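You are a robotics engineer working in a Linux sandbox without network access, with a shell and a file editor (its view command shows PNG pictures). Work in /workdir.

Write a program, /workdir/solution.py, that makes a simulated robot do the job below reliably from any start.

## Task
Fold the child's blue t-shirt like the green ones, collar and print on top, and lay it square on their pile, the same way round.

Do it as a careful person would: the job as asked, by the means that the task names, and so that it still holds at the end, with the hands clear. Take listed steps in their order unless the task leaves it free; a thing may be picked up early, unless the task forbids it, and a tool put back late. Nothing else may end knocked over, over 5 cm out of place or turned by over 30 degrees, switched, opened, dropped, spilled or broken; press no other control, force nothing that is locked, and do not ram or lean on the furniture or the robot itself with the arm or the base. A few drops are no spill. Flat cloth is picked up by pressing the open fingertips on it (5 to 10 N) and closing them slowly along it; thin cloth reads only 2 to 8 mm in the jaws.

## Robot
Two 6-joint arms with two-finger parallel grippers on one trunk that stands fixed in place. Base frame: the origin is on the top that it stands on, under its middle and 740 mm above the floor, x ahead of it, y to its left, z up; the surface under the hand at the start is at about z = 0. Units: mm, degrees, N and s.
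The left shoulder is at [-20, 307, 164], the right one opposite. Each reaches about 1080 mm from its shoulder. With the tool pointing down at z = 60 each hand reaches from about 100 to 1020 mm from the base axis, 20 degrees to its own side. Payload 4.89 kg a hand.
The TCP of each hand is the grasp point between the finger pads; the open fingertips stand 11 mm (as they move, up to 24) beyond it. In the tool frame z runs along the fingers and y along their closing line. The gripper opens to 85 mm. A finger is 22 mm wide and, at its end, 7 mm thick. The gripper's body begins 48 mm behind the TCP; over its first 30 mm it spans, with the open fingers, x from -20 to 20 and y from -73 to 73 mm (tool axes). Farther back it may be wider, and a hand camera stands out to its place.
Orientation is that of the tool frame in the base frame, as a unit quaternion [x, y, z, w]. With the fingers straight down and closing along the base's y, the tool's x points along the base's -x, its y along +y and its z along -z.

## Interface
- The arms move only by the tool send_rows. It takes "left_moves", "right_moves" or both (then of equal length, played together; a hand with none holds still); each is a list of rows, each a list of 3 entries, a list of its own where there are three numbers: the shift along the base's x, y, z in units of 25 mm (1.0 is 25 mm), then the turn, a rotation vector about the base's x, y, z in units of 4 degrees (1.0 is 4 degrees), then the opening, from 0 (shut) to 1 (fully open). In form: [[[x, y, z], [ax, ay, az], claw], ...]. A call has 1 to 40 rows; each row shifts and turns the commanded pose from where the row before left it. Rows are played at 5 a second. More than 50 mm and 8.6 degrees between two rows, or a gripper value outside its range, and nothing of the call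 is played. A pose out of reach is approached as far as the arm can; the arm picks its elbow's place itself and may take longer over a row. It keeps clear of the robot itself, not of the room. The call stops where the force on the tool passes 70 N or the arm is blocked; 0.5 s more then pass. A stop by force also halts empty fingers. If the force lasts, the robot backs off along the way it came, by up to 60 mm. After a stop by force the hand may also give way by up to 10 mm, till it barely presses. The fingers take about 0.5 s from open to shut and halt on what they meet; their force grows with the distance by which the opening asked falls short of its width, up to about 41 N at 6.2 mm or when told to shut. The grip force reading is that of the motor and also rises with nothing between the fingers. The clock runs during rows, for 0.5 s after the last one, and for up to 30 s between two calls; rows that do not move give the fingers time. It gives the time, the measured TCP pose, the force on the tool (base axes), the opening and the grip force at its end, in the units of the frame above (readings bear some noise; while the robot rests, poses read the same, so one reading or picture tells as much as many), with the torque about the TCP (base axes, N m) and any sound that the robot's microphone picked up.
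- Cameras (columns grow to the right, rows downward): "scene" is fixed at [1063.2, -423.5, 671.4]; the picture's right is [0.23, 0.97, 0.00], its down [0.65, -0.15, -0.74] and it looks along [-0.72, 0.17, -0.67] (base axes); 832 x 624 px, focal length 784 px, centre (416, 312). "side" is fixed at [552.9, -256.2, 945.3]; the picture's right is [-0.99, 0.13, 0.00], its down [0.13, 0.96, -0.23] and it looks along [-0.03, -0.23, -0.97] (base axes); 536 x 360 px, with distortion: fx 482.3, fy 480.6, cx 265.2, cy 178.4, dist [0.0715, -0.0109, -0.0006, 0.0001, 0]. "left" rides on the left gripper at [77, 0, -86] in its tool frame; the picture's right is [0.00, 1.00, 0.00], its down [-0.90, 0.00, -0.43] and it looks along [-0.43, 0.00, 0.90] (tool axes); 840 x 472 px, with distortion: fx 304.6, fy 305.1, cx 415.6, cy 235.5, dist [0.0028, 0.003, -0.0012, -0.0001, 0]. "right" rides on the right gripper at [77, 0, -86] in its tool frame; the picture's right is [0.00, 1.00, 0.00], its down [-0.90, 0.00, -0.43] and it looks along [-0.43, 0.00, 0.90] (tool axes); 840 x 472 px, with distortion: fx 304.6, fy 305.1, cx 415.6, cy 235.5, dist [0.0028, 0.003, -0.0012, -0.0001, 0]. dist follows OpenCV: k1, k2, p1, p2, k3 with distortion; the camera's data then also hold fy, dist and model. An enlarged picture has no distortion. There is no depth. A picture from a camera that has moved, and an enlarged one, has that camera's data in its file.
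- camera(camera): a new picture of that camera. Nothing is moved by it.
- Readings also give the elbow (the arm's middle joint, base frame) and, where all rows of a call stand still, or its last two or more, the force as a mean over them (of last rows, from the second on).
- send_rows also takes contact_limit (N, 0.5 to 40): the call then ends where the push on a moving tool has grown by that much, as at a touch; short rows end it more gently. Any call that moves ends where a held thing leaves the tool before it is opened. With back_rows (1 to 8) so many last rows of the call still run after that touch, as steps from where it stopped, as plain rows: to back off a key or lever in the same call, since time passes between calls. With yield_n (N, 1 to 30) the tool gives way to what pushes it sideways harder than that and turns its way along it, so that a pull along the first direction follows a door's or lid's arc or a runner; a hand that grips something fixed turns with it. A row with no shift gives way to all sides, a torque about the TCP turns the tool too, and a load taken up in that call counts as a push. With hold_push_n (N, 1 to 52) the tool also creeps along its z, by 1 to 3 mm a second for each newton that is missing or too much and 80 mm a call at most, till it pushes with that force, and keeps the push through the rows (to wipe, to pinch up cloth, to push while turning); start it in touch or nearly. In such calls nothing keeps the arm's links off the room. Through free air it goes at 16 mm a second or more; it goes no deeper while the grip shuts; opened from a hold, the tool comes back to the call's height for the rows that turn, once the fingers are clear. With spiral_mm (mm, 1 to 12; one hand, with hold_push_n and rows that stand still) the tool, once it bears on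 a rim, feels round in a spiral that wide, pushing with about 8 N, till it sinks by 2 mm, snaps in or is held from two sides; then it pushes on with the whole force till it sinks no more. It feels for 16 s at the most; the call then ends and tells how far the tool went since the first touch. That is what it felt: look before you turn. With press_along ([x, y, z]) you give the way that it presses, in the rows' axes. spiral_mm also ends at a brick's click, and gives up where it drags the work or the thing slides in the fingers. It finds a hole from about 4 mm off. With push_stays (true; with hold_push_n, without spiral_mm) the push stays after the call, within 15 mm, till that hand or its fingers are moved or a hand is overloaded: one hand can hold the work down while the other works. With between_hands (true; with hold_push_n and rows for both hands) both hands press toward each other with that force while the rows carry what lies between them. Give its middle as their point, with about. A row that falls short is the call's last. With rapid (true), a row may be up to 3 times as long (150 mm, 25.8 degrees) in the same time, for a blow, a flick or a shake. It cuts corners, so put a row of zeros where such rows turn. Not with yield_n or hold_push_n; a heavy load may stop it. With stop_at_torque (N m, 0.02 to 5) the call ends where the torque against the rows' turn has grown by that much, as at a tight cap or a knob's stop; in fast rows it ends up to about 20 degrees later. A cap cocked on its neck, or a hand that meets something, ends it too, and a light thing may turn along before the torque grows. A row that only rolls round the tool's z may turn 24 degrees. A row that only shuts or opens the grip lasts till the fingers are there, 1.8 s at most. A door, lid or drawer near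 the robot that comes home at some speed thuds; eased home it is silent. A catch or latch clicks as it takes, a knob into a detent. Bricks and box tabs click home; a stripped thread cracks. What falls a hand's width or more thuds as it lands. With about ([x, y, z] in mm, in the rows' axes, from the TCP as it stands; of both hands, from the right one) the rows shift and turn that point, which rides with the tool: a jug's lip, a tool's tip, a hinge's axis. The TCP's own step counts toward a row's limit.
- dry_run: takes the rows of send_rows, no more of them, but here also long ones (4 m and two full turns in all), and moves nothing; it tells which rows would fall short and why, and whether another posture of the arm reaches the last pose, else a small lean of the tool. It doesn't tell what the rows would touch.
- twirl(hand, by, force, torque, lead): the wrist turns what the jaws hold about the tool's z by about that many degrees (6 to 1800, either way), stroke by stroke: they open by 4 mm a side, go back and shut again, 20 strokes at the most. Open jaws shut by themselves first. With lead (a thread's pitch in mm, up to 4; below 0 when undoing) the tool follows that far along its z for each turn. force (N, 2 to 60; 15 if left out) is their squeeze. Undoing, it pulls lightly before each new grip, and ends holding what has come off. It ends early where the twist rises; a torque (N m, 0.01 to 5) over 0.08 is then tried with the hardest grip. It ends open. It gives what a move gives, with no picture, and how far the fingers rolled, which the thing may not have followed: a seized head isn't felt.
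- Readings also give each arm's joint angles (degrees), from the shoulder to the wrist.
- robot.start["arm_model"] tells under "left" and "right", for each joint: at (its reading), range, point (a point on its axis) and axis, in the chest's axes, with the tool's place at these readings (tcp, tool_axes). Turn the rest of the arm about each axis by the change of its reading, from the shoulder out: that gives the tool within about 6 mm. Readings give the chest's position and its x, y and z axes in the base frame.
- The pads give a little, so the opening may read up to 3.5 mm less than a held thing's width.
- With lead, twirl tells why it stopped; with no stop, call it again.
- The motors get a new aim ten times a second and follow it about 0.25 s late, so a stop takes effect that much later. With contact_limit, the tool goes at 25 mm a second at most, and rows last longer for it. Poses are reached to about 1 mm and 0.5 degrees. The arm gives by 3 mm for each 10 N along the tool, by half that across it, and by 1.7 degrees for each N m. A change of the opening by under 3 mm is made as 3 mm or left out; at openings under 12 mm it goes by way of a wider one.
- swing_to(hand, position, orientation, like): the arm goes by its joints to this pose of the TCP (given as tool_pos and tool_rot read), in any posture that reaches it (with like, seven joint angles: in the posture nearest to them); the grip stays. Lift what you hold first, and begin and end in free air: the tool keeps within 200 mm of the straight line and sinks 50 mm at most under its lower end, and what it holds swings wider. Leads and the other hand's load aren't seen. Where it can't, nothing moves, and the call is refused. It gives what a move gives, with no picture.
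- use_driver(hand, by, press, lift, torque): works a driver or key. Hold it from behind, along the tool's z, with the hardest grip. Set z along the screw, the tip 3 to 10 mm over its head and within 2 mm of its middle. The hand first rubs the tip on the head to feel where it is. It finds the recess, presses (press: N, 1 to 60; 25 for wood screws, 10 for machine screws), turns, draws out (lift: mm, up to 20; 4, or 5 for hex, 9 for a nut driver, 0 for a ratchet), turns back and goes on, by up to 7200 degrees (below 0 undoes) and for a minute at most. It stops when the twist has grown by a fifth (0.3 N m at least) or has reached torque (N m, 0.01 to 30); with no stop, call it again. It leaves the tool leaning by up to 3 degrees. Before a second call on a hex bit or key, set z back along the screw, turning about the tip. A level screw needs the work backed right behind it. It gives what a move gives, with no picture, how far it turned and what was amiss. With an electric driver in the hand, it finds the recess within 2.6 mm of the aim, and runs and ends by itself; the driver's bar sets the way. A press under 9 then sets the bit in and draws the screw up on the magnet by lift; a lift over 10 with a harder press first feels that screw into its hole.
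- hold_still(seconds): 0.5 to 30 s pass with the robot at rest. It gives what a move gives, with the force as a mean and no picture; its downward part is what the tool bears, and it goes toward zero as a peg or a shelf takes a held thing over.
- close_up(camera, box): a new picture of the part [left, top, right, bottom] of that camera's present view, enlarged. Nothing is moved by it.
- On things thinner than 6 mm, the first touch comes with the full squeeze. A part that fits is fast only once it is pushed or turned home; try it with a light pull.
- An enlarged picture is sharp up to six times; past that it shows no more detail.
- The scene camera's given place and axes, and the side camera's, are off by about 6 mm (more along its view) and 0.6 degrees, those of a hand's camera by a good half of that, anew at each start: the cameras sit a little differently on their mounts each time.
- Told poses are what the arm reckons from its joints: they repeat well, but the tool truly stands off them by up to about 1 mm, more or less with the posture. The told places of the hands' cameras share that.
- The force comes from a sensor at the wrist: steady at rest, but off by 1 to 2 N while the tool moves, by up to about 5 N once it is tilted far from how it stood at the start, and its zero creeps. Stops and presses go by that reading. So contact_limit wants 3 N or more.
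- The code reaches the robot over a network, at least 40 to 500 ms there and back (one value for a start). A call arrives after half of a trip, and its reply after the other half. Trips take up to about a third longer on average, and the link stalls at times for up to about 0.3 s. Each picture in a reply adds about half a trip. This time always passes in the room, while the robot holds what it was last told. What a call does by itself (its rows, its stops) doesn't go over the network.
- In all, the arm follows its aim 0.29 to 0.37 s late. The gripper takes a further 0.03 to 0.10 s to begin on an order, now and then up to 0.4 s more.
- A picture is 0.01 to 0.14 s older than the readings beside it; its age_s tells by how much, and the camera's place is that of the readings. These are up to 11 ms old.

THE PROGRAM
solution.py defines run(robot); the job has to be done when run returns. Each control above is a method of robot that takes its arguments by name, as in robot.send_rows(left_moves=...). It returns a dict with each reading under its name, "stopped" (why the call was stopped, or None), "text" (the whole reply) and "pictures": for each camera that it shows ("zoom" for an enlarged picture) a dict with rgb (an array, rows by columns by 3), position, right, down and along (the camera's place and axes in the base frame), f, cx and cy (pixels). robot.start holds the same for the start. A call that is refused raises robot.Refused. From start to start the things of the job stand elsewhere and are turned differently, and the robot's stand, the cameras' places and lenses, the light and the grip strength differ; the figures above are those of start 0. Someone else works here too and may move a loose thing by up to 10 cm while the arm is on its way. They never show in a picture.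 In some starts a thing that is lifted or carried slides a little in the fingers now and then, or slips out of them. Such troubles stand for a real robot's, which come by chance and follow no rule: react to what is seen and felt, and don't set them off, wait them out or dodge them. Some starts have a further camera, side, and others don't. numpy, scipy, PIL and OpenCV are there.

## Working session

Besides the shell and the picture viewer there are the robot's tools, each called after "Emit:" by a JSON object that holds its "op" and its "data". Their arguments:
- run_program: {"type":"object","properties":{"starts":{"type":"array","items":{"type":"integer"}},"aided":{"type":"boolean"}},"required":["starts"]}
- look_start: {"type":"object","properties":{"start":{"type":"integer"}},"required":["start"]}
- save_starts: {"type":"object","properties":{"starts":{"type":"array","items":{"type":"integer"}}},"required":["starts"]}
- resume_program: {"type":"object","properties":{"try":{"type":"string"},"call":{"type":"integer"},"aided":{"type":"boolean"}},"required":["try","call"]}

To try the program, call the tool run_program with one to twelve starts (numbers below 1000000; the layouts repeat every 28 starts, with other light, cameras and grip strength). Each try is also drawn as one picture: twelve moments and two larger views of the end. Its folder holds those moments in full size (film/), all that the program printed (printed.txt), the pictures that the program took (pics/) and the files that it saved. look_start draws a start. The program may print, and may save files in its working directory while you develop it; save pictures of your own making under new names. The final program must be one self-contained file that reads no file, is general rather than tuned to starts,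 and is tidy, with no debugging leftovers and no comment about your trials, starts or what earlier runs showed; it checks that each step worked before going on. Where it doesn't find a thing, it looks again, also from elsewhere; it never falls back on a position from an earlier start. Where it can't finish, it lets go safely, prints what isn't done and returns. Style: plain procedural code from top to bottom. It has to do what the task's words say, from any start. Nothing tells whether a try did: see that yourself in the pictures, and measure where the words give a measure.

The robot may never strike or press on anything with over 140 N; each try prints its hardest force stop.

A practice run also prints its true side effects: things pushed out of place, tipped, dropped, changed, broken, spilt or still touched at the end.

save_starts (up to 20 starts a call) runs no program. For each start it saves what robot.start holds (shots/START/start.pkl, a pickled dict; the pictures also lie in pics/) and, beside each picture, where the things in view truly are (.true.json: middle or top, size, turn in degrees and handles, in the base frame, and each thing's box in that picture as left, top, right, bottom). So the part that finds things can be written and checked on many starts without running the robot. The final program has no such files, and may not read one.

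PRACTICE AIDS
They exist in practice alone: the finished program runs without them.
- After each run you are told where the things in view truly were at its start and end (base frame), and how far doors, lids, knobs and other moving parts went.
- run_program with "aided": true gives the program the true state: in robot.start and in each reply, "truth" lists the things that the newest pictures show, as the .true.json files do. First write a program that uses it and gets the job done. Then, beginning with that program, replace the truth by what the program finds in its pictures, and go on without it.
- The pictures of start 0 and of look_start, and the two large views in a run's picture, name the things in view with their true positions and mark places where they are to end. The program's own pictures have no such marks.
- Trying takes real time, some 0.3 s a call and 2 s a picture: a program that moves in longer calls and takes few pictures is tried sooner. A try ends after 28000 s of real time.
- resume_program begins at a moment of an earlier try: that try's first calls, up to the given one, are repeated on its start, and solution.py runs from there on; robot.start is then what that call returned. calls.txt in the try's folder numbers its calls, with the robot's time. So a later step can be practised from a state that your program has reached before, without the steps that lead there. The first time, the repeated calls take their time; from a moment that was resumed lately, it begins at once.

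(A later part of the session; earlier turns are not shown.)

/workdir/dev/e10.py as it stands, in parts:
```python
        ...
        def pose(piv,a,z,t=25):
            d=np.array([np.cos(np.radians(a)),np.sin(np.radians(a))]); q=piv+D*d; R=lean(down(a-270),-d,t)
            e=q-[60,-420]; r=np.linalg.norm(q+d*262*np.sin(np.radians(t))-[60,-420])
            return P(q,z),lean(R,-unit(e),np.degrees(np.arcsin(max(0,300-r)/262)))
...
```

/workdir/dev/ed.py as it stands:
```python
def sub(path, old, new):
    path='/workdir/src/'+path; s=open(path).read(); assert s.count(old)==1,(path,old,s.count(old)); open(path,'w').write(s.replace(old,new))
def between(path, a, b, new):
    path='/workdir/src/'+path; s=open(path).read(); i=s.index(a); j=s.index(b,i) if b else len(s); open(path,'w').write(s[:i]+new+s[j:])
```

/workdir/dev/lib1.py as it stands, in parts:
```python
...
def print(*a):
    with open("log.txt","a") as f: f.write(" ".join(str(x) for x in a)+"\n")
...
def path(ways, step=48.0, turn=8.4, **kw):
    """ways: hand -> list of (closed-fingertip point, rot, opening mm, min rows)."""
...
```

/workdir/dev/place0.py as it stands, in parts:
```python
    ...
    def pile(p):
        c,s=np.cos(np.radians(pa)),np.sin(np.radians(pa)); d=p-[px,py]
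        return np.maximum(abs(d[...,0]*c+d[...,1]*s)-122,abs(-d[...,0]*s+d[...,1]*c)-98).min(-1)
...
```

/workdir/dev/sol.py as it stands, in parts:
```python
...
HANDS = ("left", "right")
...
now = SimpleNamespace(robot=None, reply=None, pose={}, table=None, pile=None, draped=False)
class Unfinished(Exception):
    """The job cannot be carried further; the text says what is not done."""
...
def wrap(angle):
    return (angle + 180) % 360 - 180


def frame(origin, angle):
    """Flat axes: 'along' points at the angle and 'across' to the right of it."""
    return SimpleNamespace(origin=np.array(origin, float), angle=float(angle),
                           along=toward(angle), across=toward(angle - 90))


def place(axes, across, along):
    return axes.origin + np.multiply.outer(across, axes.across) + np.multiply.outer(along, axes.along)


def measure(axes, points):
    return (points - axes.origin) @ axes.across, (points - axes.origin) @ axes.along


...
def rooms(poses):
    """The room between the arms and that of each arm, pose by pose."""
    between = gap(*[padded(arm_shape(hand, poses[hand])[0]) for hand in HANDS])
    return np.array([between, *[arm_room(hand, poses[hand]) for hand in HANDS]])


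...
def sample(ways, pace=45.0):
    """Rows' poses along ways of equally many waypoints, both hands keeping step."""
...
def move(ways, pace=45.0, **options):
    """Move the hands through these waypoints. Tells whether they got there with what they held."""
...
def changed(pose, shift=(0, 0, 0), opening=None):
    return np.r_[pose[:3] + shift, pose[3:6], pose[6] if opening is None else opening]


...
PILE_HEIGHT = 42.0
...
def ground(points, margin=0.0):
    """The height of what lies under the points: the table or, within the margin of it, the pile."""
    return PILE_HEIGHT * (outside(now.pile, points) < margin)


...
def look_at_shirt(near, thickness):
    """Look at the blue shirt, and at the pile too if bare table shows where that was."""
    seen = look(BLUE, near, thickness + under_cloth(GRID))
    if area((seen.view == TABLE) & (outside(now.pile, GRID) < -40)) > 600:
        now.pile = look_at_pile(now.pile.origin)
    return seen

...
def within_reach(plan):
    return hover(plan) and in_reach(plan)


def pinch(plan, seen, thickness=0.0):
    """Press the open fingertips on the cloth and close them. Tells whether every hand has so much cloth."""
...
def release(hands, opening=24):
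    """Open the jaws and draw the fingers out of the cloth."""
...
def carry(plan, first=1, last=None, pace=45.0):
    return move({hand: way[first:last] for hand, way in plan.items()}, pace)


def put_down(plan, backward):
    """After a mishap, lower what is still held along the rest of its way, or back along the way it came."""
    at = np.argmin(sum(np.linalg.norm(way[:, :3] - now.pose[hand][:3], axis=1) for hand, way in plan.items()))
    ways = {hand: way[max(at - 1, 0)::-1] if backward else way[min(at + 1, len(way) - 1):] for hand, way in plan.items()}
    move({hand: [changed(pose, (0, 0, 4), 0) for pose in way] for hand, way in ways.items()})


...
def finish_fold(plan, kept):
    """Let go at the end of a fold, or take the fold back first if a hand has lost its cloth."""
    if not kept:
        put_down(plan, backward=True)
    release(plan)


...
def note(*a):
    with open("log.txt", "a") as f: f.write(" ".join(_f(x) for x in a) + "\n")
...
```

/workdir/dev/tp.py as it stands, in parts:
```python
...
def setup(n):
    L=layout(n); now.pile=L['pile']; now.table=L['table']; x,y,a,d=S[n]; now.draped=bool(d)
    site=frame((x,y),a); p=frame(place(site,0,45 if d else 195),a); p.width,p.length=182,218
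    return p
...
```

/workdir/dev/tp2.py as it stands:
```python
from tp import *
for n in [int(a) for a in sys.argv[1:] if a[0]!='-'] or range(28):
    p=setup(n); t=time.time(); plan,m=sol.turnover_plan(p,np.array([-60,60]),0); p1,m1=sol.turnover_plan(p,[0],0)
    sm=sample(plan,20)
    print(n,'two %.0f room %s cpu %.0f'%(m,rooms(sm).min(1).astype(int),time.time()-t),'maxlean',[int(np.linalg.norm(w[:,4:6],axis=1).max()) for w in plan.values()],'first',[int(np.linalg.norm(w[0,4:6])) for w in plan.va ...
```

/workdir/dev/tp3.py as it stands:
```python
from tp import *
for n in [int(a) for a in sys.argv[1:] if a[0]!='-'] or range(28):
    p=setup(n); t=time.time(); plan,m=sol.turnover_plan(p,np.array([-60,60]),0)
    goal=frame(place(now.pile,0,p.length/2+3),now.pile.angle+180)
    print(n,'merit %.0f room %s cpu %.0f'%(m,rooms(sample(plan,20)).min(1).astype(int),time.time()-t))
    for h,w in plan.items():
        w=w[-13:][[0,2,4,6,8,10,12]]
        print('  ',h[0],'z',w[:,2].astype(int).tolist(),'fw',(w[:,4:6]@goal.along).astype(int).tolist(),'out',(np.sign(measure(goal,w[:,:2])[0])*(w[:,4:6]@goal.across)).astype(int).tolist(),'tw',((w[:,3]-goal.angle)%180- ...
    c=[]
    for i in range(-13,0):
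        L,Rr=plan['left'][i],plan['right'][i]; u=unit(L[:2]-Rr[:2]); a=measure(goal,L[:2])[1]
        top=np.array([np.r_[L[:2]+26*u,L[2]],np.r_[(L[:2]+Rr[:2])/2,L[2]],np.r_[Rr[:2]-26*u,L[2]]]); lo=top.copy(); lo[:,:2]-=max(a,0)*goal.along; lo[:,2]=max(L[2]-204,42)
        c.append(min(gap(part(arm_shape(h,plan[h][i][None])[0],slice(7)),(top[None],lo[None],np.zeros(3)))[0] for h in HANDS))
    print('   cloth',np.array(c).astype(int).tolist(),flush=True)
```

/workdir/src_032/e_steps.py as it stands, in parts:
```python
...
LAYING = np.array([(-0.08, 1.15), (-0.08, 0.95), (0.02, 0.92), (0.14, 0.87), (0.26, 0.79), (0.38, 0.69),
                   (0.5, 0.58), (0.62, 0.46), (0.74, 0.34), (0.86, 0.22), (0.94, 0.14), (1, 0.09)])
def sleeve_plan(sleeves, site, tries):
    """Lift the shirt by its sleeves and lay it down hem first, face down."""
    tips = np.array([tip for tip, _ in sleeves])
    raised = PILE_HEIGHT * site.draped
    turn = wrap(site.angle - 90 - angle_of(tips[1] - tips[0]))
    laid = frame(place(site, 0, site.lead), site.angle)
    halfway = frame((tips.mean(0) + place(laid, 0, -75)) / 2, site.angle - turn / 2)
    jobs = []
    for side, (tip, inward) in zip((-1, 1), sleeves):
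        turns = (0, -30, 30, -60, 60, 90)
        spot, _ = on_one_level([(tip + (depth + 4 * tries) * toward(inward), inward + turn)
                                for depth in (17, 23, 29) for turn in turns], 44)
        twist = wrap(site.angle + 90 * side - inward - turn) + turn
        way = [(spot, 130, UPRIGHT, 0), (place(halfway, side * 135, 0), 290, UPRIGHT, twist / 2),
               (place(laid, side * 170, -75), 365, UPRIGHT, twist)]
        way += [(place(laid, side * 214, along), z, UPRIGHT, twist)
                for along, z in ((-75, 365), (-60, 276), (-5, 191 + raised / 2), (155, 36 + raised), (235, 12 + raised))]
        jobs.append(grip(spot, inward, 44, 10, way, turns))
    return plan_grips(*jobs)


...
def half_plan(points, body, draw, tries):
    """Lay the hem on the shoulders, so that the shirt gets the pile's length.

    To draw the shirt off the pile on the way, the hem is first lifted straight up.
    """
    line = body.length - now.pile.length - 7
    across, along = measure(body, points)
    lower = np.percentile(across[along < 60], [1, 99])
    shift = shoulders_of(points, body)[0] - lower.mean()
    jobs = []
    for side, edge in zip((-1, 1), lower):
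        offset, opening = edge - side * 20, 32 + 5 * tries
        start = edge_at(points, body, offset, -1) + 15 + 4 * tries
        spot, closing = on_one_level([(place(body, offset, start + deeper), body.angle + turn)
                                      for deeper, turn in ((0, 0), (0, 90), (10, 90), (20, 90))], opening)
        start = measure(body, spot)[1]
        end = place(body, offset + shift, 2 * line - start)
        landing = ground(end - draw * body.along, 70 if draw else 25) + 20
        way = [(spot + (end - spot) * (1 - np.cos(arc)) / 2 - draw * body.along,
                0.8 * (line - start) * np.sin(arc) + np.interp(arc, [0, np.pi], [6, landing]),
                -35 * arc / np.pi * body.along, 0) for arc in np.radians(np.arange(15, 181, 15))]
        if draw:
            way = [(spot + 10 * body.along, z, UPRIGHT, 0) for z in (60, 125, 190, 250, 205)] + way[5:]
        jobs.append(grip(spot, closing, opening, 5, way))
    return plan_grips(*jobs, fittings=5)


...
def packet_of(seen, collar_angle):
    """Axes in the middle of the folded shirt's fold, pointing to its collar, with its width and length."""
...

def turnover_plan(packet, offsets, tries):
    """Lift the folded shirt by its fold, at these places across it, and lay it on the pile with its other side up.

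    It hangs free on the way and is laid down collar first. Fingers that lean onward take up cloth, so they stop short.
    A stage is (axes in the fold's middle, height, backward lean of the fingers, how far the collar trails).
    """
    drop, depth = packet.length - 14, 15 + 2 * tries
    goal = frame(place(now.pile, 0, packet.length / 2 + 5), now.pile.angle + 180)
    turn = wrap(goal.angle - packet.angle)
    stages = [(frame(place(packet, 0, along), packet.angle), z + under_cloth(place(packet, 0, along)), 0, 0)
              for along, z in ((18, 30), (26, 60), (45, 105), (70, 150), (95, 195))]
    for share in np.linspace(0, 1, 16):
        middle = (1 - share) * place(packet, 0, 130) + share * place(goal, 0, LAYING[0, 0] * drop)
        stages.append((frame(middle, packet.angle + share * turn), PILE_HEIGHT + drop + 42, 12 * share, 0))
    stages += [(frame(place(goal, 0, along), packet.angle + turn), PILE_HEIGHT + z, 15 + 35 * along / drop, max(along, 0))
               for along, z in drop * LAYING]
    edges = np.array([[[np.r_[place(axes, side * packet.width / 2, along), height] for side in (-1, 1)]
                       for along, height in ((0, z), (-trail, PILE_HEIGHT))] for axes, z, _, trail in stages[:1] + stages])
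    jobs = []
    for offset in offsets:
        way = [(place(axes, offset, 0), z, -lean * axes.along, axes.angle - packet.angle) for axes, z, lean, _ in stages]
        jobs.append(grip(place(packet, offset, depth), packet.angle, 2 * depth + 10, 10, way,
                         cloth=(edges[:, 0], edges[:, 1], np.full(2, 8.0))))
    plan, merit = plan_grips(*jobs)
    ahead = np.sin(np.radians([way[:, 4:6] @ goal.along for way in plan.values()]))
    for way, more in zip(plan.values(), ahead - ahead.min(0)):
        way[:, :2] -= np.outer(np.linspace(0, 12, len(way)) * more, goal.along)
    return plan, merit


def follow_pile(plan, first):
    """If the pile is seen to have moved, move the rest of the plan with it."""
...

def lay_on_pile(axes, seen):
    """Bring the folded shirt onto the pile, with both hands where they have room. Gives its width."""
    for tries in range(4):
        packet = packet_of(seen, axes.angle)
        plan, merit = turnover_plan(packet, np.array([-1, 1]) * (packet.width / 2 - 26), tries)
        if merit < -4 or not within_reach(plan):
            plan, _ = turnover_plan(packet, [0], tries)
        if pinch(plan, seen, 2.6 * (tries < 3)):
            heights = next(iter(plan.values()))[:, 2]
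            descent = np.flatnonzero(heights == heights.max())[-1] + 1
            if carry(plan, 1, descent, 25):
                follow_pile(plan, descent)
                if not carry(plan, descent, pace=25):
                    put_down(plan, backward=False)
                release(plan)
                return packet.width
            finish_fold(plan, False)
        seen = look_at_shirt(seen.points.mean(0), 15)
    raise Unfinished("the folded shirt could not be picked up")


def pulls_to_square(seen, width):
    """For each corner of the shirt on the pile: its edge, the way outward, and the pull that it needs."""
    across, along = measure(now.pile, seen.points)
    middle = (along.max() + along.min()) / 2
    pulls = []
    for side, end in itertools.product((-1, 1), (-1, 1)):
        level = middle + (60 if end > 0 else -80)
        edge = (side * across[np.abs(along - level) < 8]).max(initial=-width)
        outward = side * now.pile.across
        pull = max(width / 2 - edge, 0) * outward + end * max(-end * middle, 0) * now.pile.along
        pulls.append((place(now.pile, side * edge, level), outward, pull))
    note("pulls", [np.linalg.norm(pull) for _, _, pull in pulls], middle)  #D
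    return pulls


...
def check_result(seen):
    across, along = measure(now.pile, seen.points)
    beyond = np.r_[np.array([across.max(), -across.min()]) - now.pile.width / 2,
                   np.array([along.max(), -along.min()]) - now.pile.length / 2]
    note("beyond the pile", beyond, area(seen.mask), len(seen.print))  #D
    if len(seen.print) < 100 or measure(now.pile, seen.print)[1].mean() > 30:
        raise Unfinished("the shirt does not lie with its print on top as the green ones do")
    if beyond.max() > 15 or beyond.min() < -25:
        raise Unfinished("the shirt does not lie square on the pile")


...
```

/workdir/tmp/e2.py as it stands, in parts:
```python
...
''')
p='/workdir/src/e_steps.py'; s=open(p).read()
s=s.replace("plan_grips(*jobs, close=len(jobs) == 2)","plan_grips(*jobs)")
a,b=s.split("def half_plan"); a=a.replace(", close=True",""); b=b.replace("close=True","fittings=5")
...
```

View /workdir/tmp/g.jpg

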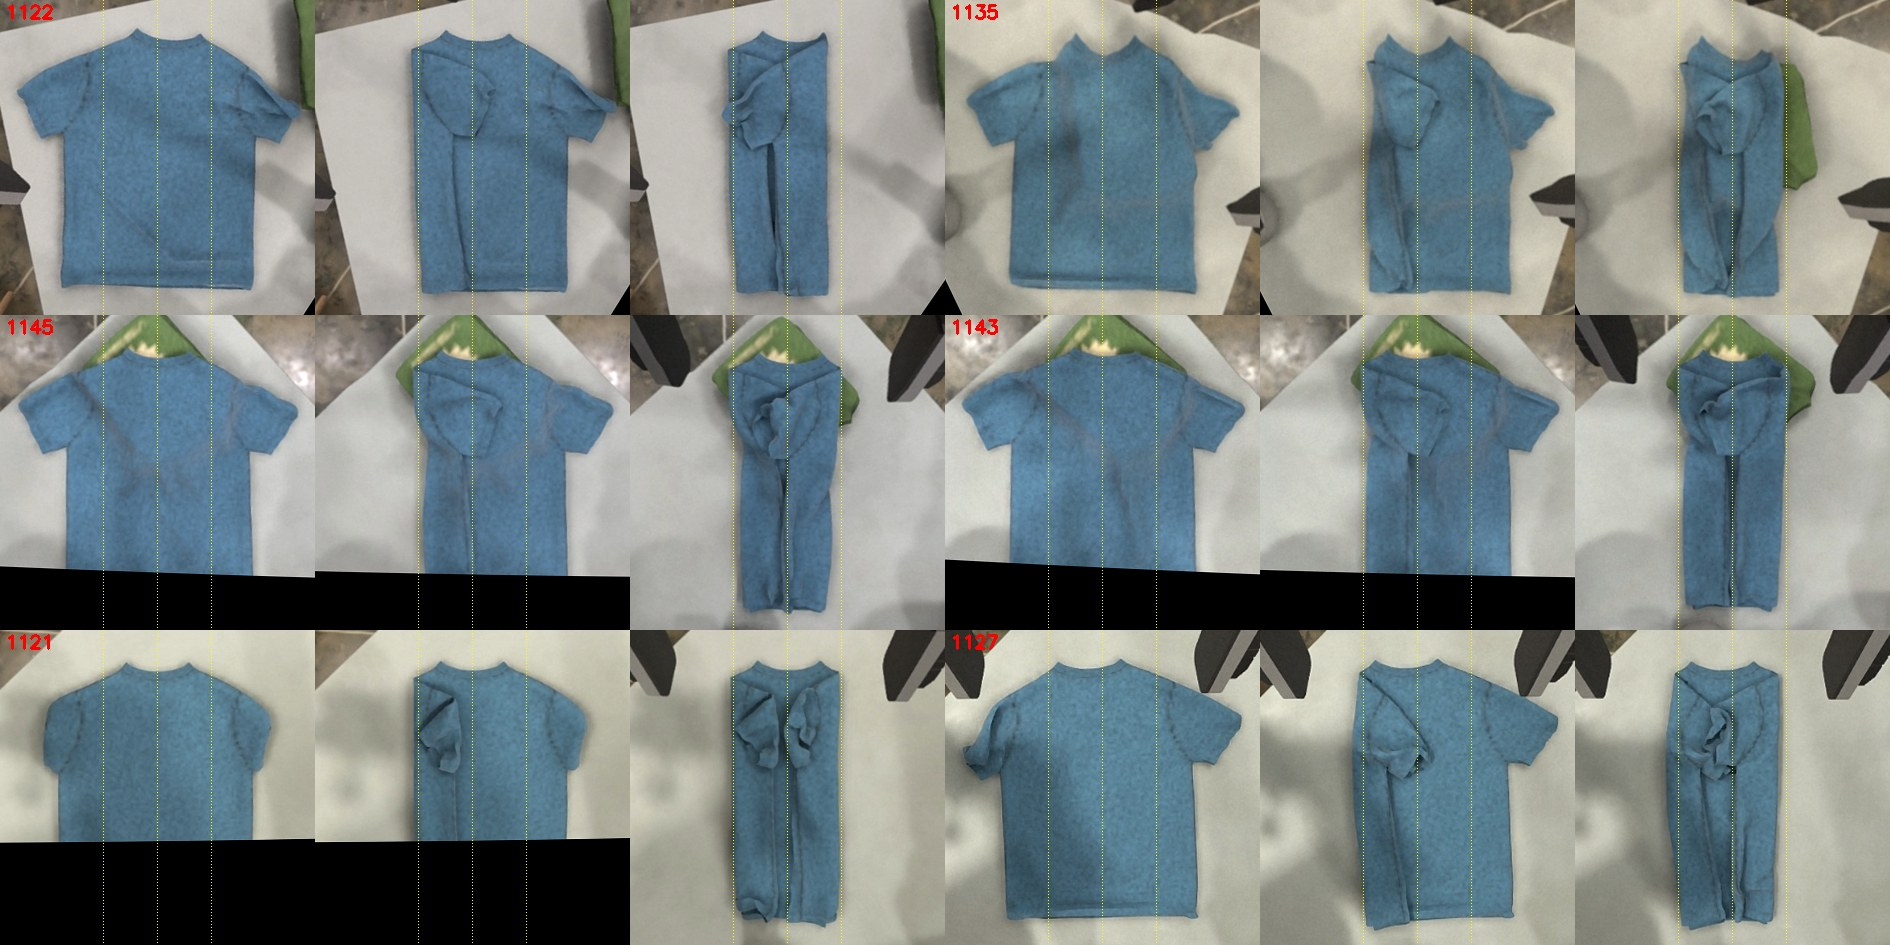

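View /workdir/tmp/m.jpg

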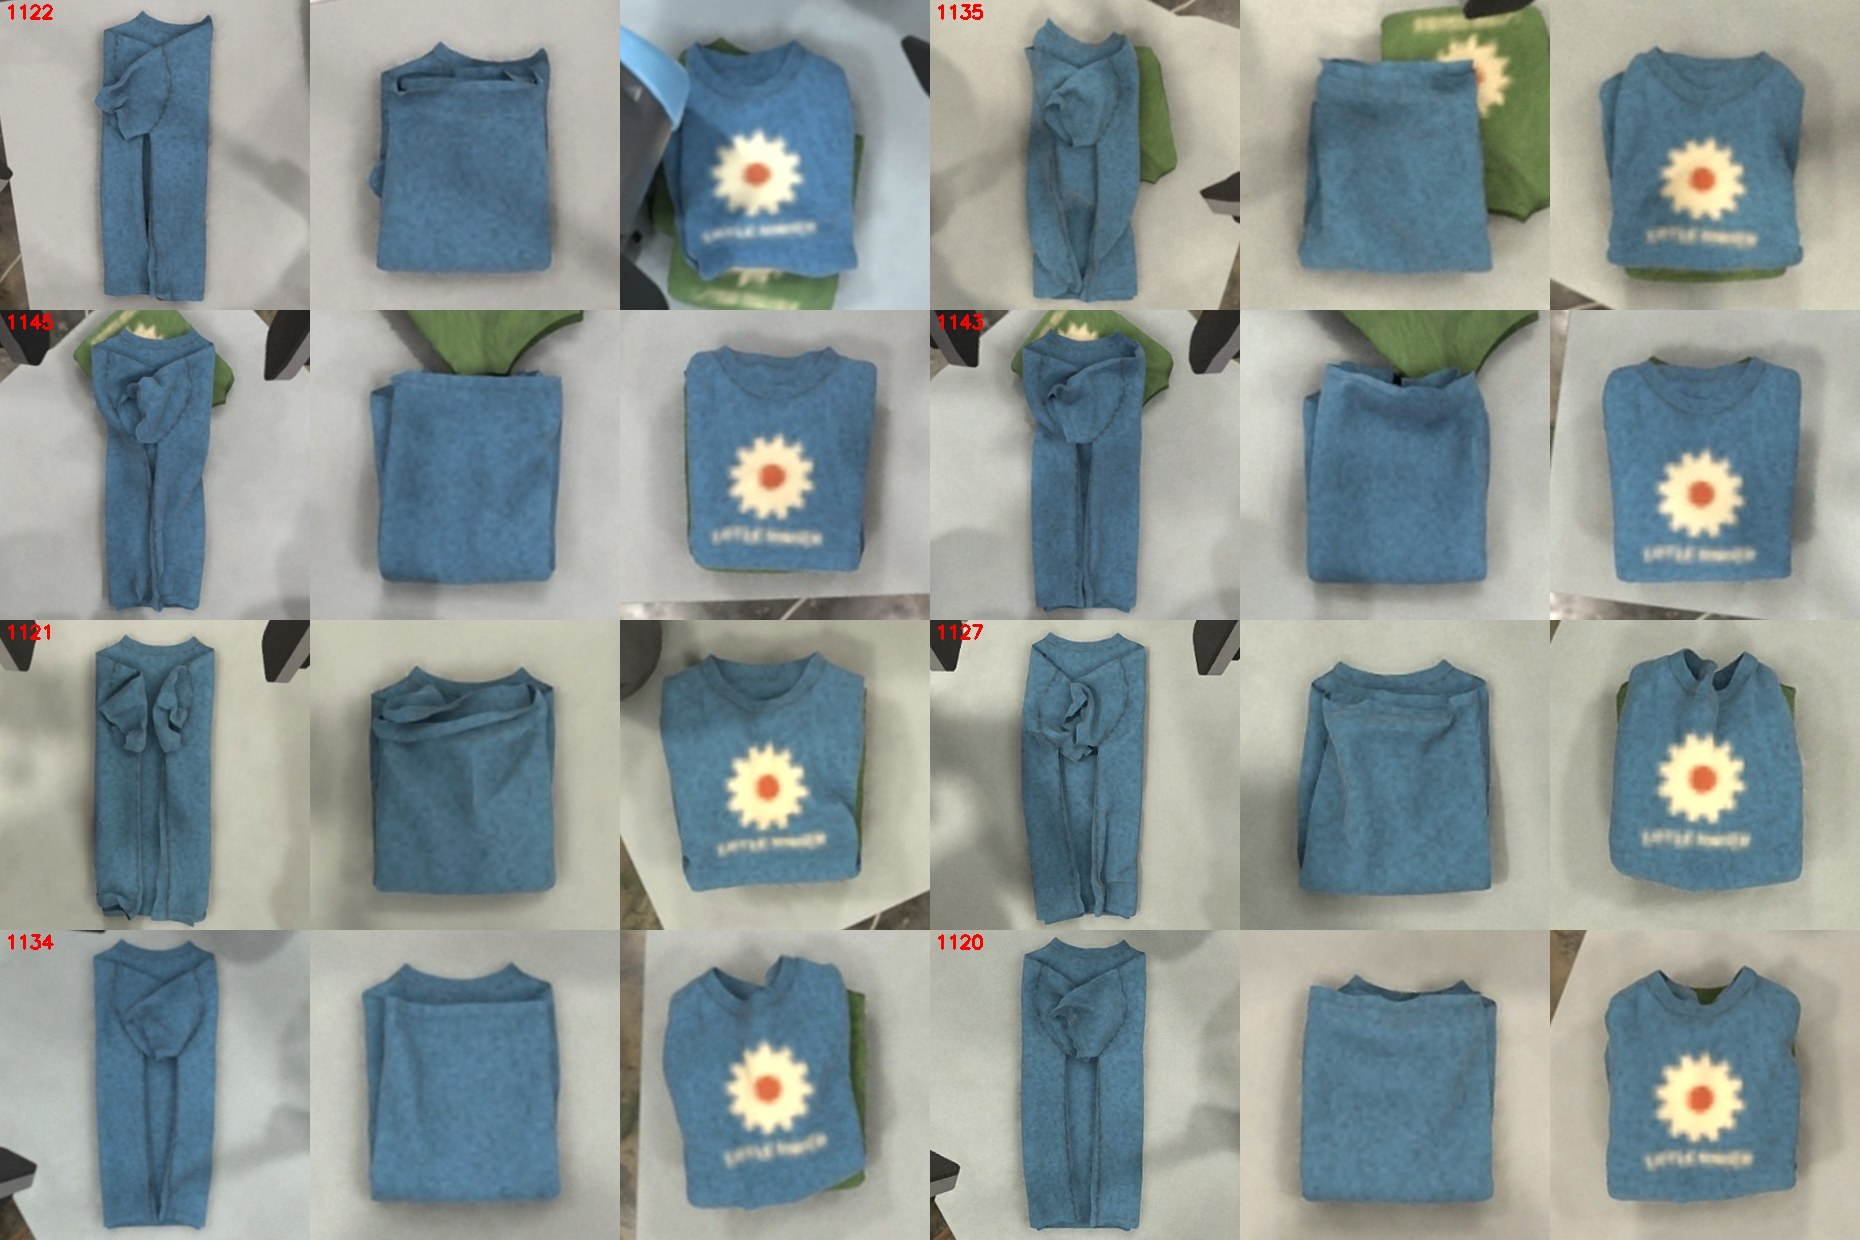

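```bash
cd /workdir; export OMP_NUM_THREADS=1 OPENBLAS_NUM_THREADS=1; python - <<'E'
import sys; sys.path.insert(0,'dev')
from ed import *
sub('e_steps.py','''    raised = PILE_HEIGHT * site.draped
    turn = wrap(site.angle - 90''','''    turn = wrap(site.angle - 90''')
sub('e_steps.py','''        twist = wrap(site.angle + 90 * side - inward - turn) + turn
''','''        twist = wrap(site.angle + 90 * side - inward - turn) + turn
        raised = max(PILE_HEIGHT * site.draped, ground(place(laid, side * 220, np.arange(100, 250, 20)), 40).max())
''')
sub('e_steps.py','line = body.length - now.pile.length - 7\n','line = body.length - now.pile.length - 7 - 10 * now.draped\n')
sub('e_steps.py','if beyond.max() > 15 or beyond.min() < -25:','if np.abs(beyond).max() > 22:')
sub('e_steps.py','def turnover_plan(packet, offsets, tries):','def turnover_plan(packet, offsets, tries, laying=LAYING):')
sub('e_steps.py','for along, z in drop * LAYING]','for along, z in drop * laying]')
E
python dev/build.py /workdir/dev/sol.py; cd dev; cat > tp4.py <<'E'
from tp import *
for n in [int(a) for a in sys.argv[1:] if a[0]!='-']:
  for cut in (12,10,9,8,7,6):
    p=setup(n); t=time.time(); plan,m=sol.turnover_plan(p,np.array([-60,60]),0,sol.LAYING[:cut])
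    goal=frame(place(now.pile,0,p.length/2+3),now.pile.angle+180)
    print(n,sol.LAYING[cut-1],'merit %.0f room %s cpu %.0f'%(m,rooms(sample(plan,20)).min(1).astype(int),time.time()-t))
    for h,w in plan.items():
        w=w[-cut:][1::2]
        print('  ',h[0],'z',w[:,2].astype(int).tolist(),'fw',(w[:,4:6]@goal.along).astype(int).tolist(),'out',(np.sign(measure(goal,w[:,:2])[0])*(w[:,4:6]@goal.across)).astype(int).tolist(),'tw',((w[:,3]-goal.angle)%180-90).astype(int).tolist(),flush=True)
E
(python tp4.py 0 7 > ../tmp/a1.txt & python tp4.py 14 > ../tmp/a2.txt; wait); cat ../tmp/a1.txt ../tmp/a2.txt
```

```text
/workdir/dev/sol.py 1301 lines
0 [1.   0.09] merit -23 room [16 10 32] cpu 9
   l z [235, 219, 182, 135, 86, 60] fw [9, 8, 12, 22, 38, 45] out [-28, -31, -34, -36, -43, -44] tw [0, 5, 10, 16, 19, 19]
   r z [235, 219, 182, 135, 86, 60] fw [-8, -13, -20, -31, -43, -48] out [1, 1, 4, 4, 0, -2] tw [-4, -9, -14, -21, -26, -30]
0 [0.86 0.22] merit 2 room [15 19 32] cpu 9
   l z [235, 219, 182, 135, 86] fw [9, 8, 11, 21, 36] out [-28, -31, -36, -37, -44] tw [0, 4, 10, 17, 20]
   r z [235, 219, 182, 135, 86] fw [-8, -12, -18, -30, -41] out [1, 1, 4, 6, 7] tw [-4, -9, -14, -20, -21]
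0 [0.74 0.34] merit 4 room [15 19 32] cpu 9
   l z [235, 219, 182, 135] fw [9, 8, 12, 18] out [-28, -31, -35, -40] tw [0, 4, 10, 14]
   r z [235, 219, 182, 135] fw [-8, -12, -19, -31] out [1, 0, 3, 4] tw [-4, -9, -14, -18]
0 [0.62 0.46] merit 4 room [15 19 32] cpu 8
   l z [235, 219, 182, 135] fw [9, 8, 11, 18] out [-28, -31, -36, -41] tw [0, 4, 10, 11]
   r z [235, 219, 182, 135] fw [-8, -12, -18, -28] out [1, 1, 4, 6] tw [-4, -9, -15, -19]
0 [0.5  0.58] merit 4 room [15 19 32] cpu 8
   l z [235, 219, 182] fw [9, 9, 12] out [-28, -31, -35] tw [0, 3, 7]
   r z [235, 219, 182] fw [-8, -9, -11] out [1, 0, 1] tw [-4, -8, -12]
0 [0.38 0.69] merit 5 room [15 19 32] cpu 8
   l z [235, 219, 182] fw [9, 7, 12] out [-28, -31, -35] tw [0, 3, 7]
   r z [235, 219, 182] fw [-8, -9, -13] out [1, 0, 1] tw [-4, -9, -14]
7 [1.   0.09] merit -4 room [19 19 51] cpu 9
   l z [235, 219, 182, 135, 86, 60] fw [11, 8, 10, 16, 29, 42] out [-21, -27, -33, -36, -40, -45] tw [4, 7, 9, 10, 7, 6]
   r z [235, 219, 182, 135, 86, 60] fw [-11, -11, -16, -25, -39, -47] out [3, 6, 5, 5, 5, 6] tw [-6, -8, -13, -17, -23, -27]
7 [0.86 0.22] merit 3 room [19 19 51] cpu 7
   l z [235, 219, 182, 135, 86] fw [11, 8, 8, 15, 26] out [-21, -27, -34, -38, -44] tw [4, 8, 12, 16, 18]
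   r z [235, 219, 182, 135, 86] fw [-11, -12, -16, -26, -38] out [3, 5, 6, 4, 3] tw [-6, -8, -14, -21, -25]
7 [0.74 0.34] merit 4 room [19 20 51] cpu 8
   l z [235, 219, 182, 135] fw [11, 8, 8, 12] out [-21, -27, -35, -41] tw [4, 7, 12, 15]
   r z [235, 219, 182, 135] fw [-11, -12, -17, -26] out [3, 6, 6, 5] tw [-6, -9, -13, -15]
7 [0.62 0.46] merit 4 room [19 19 51] cpu 8
   l z [235, 219, 182, 135] fw [11, 7, 7, 10] out [-21, -27, -36, -44] tw [3, 7, 9, 11]
   r z [235, 219, 182, 135] fw [-12, -12, -16, -25] out [2, 5, 4, 4] tw [-6, -8, -11, -14]
7 [0.5  0.58] merit 5 room [19 19 51] cpu 8
   l z [235, 219, 182] fw [11, 8, 6] out [-21, -27, -37] tw [2, 6, 9]
   r z [235, 219, 182] fw [-12, -12, -13] out [2, 4, 3] tw [-6, -7, -9]
7 [0.38 0.69] merit 5 room [19 20 51] cpu 6
   l z [235, 219, 182] fw [11, 7, 6] out [-21, -27, -36] tw [3, 6, 8]
   r z [235, 219, 182] fw [-11, -10, -12] out [3, 5, 4] tw [-6, -8, -12]
14 [1.   0.09] merit -277 room [  8 -70  29] cpu 10
   l z [235, 219, 182, 135, 86, 60] fw [25, 31, 45, 59, 58, 57] out [-26, -28, -30, -32, -30, -28] tw [2, 5, 13, 17, 21, 24]
   r z [235, 219, 182, 135, 86, 60] fw [-6, -11, -17, -26, -31, -34] out [-3, -4, -2, 0, 2, 3] tw [-4, -10, -17, -23, -29, -30]
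14 [0.86 0.22] merit -190 room [  8 -42  29] cpu 9
   l z [235, 219, 182, 135, 86] fw [25, 31, 45, 59, 58] out [-26, -28, -30, -32, -30] tw [2, 6, 14, 18, 22]
   r z [235, 219, 182, 135, 86] fw [-6, -10, -17, -28, -36] out [-3, -4, -1, 0, 2] tw [-4, -9, -18, -23, -25]
14 [0.74 0.34] merit -118 room [  7 -19  29] cpu 9
   l z [235, 219, 182, 135] fw [25, 31, 45, 59] out [-26, -28, -30, -32] tw [2, 5, 13, 17]
   r z [235, 219, 182, 135] fw [-6, -11, -17, -25] out [-3, -4, -2, 0] tw [-4, -10, -17, -24]
14 [0.62 0.46] merit -47 room [ 8  3 29] cpu 9
   l z [235, 219, 182, 135] fw [25, 31, 45, 59] out [-25, -27, -30, -32] tw [2, 6, 11, 13]
   r z [235, 219, 182, 135] fw [-5, -10, -20, -29] out [-5, -4, -2, -2] tw [-5, -8, -15, -20]
14 [0.5  0.58] merit -2 room [ 9 19 29] cpu 8
   l z [235, 219, 182] fw [25, 31, 44] out [-25, -27, -31] tw [2, 5, 9]
   r z [235, 219, 182] fw [-5, -10, -17] out [-5, -4, -4] tw [-5, -10, -17]
14 [0.38 0.69] merit 4 room [14 20 29] cpu 7
   l z [235, 219, 182] fw [26, 33, 45] out [-26, -24, -29] tw [2, 6, 9]
   r z [235, 219, 182] fw [-6, -12, -21] out [-4, -1, 0] tw [-4, -8, -12]
```

```bash
cd /workdir; export OMP_NUM_THREADS=1 OPENBLAS_NUM_THREADS=1; python - <<'E'
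import sys; sys.path.insert(0,'dev')
from ed import *
between('e_steps.py','def lay_on_pile(','def pulls_to_square(','''def choose_turnover(packet, tries):
    """The plan in which both hands go as far as they can, and the rest of the laying that is left to one."""
    corners = np.array([-1, 1]) * (packet.width / 2 - 26)
    for together in (12, 10, 8, 7):
        plan, merit = turnover_plan(packet, corners, tries, LAYING[:together])
        if merit > -12 and within_reach(plan):
            return plan, LAYING[together:] - LAYING[together - 1]
    return turnover_plan(packet, [0], tries, LAYING)[0], []


def finish_alone(packet, rest):
    """Let go with the farther hand, and lay the rest with the nearer one."""
    far, near = HANDS if now.pile.origin[1] < 0 else HANDS[::-1]
    release([far])
    move({near: [changed(now.pose[near], np.r_[-along * now.pile.along, z])
                 for along, z in (packet.length - 14) * rest]}, pace=25)
    release([near])


def lay_on_pile(axes, seen):
    """Bring the folded shirt onto the pile. Gives its width."""
    for tries in range(4):
        packet = packet_of(seen, axes.angle)
        plan, rest = choose_turnover(packet, tries)
        note("rest", len(rest))  #D
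        if pinch(plan, seen, 2.6 * (tries < 3)):
            heights = next(iter(plan.values()))[:, 2]
            descent = np.flatnonzero(heights == heights.max())[-1] + 1
            if carry(plan, 1, descent, 25):
                follow_pile(plan, descent)
                if not carry(plan, descent, pace=25):
                    put_down(plan, backward=False)
                if len(rest):
                    finish_alone(packet, rest)
                else:
                    release(plan)
                return packet.width
            finish_fold(plan, False)
        seen = look_at_shirt(seen.points.mean(0), 15)
    raise Unfinished("the folded shirt could not be picked up")


''')
sub('e_steps.py','tries, laying=LAYING):','tries, laying):')
E
sed -i 's/turnover_plan(p,\[0\],0)/turnover_plan(p,[0],0,sol.LAYING)/; s/60\]),0)/60]),0,sol.LAYING)/' dev/tp.py dev/tp2.py dev/tp3.py dev/t2l.py
python dev/build.py /workdir/dev/sol.py; cd dev; (python mock2.py 2 0 > ../tmp/a1.txt & python mock2.py 14 7 > ../tmp/a2.txt; wait); cat ../tmp/a1.txt ../tmp/a2.txt; cd ..; python dev/build.py
```

```text
/workdir/dev/sol.py 1322 lines
2 st 6 site ((207 264) -60 0 175) T215 cpu23 pics26 op [25, 19, 14, 14, 15, 12, 99, 99] tr [25, 48, 64, 35, 31, 15, 13, 99] plans [15, 14, 13, 9, -5, 7] hands [2, 2, 2, 2] op1 [('l', 0, 10), ('r', 0, 10)]
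0 st 7 site ((284 212) -75 0 175) T155 cpu69 pics26 op [0, 16, 13, 18, 17, 15, 51, 99] tr [-6, 13, 46, 33, 17, 17, 99, 51] plans [11, 12, 14, 14, 14, 8, -35, 2] hands [2, 2, 2, 2] op1 [('r', 0, 10), ('l', 8, 10)]
14 st 7 site ((274 212) -75 0 175) T156 cpu96 pics26 op [5, 14, 20, 16, 16, 6, 17, 99] tr [-1, 12, 41, 32, 17, 17, 99, 20] plans [14, 14, 14, 8, -292, -201, -50, -1] hands [2, 2, 2, 2] op1 [('l', 21, 10), ('r', 2, 10)]
7 st 6 site ((284 212) -75 0 175) T154 cpu72 pics26 op [4, 16, 13, 18, 17, 17, 99, 99] tr [-1, 13, 46, 33, 17, 17, 48, 99] plans [-41, 6, -100, 14, 13, 14, 8, -7] hands [2, 2, 2, 2] op1 [('l', 15, 10), ('r', 5, 10)]
/workdir/solution.py 1322 lines
```

```bash
cd /workdir; ls; wc -l solution.py src/*.py; ls runs | tail -5
```

```text
dev
exp
pics
runs
shots
solution.py
src
src_014
src_015
src_019
src_023
src_031
src_032
start0
tmp
  1322 solution.py
   327 src/a_arm.py
   230 src/b_see.py
   137 src/c_shape.py
   207 src/d_hold.py
   389 src/e_steps.py
    32 src/z_dev.py
  2644 total
032_start1135
032_start1139
032_start1143
032_start1144
032_start1145
```

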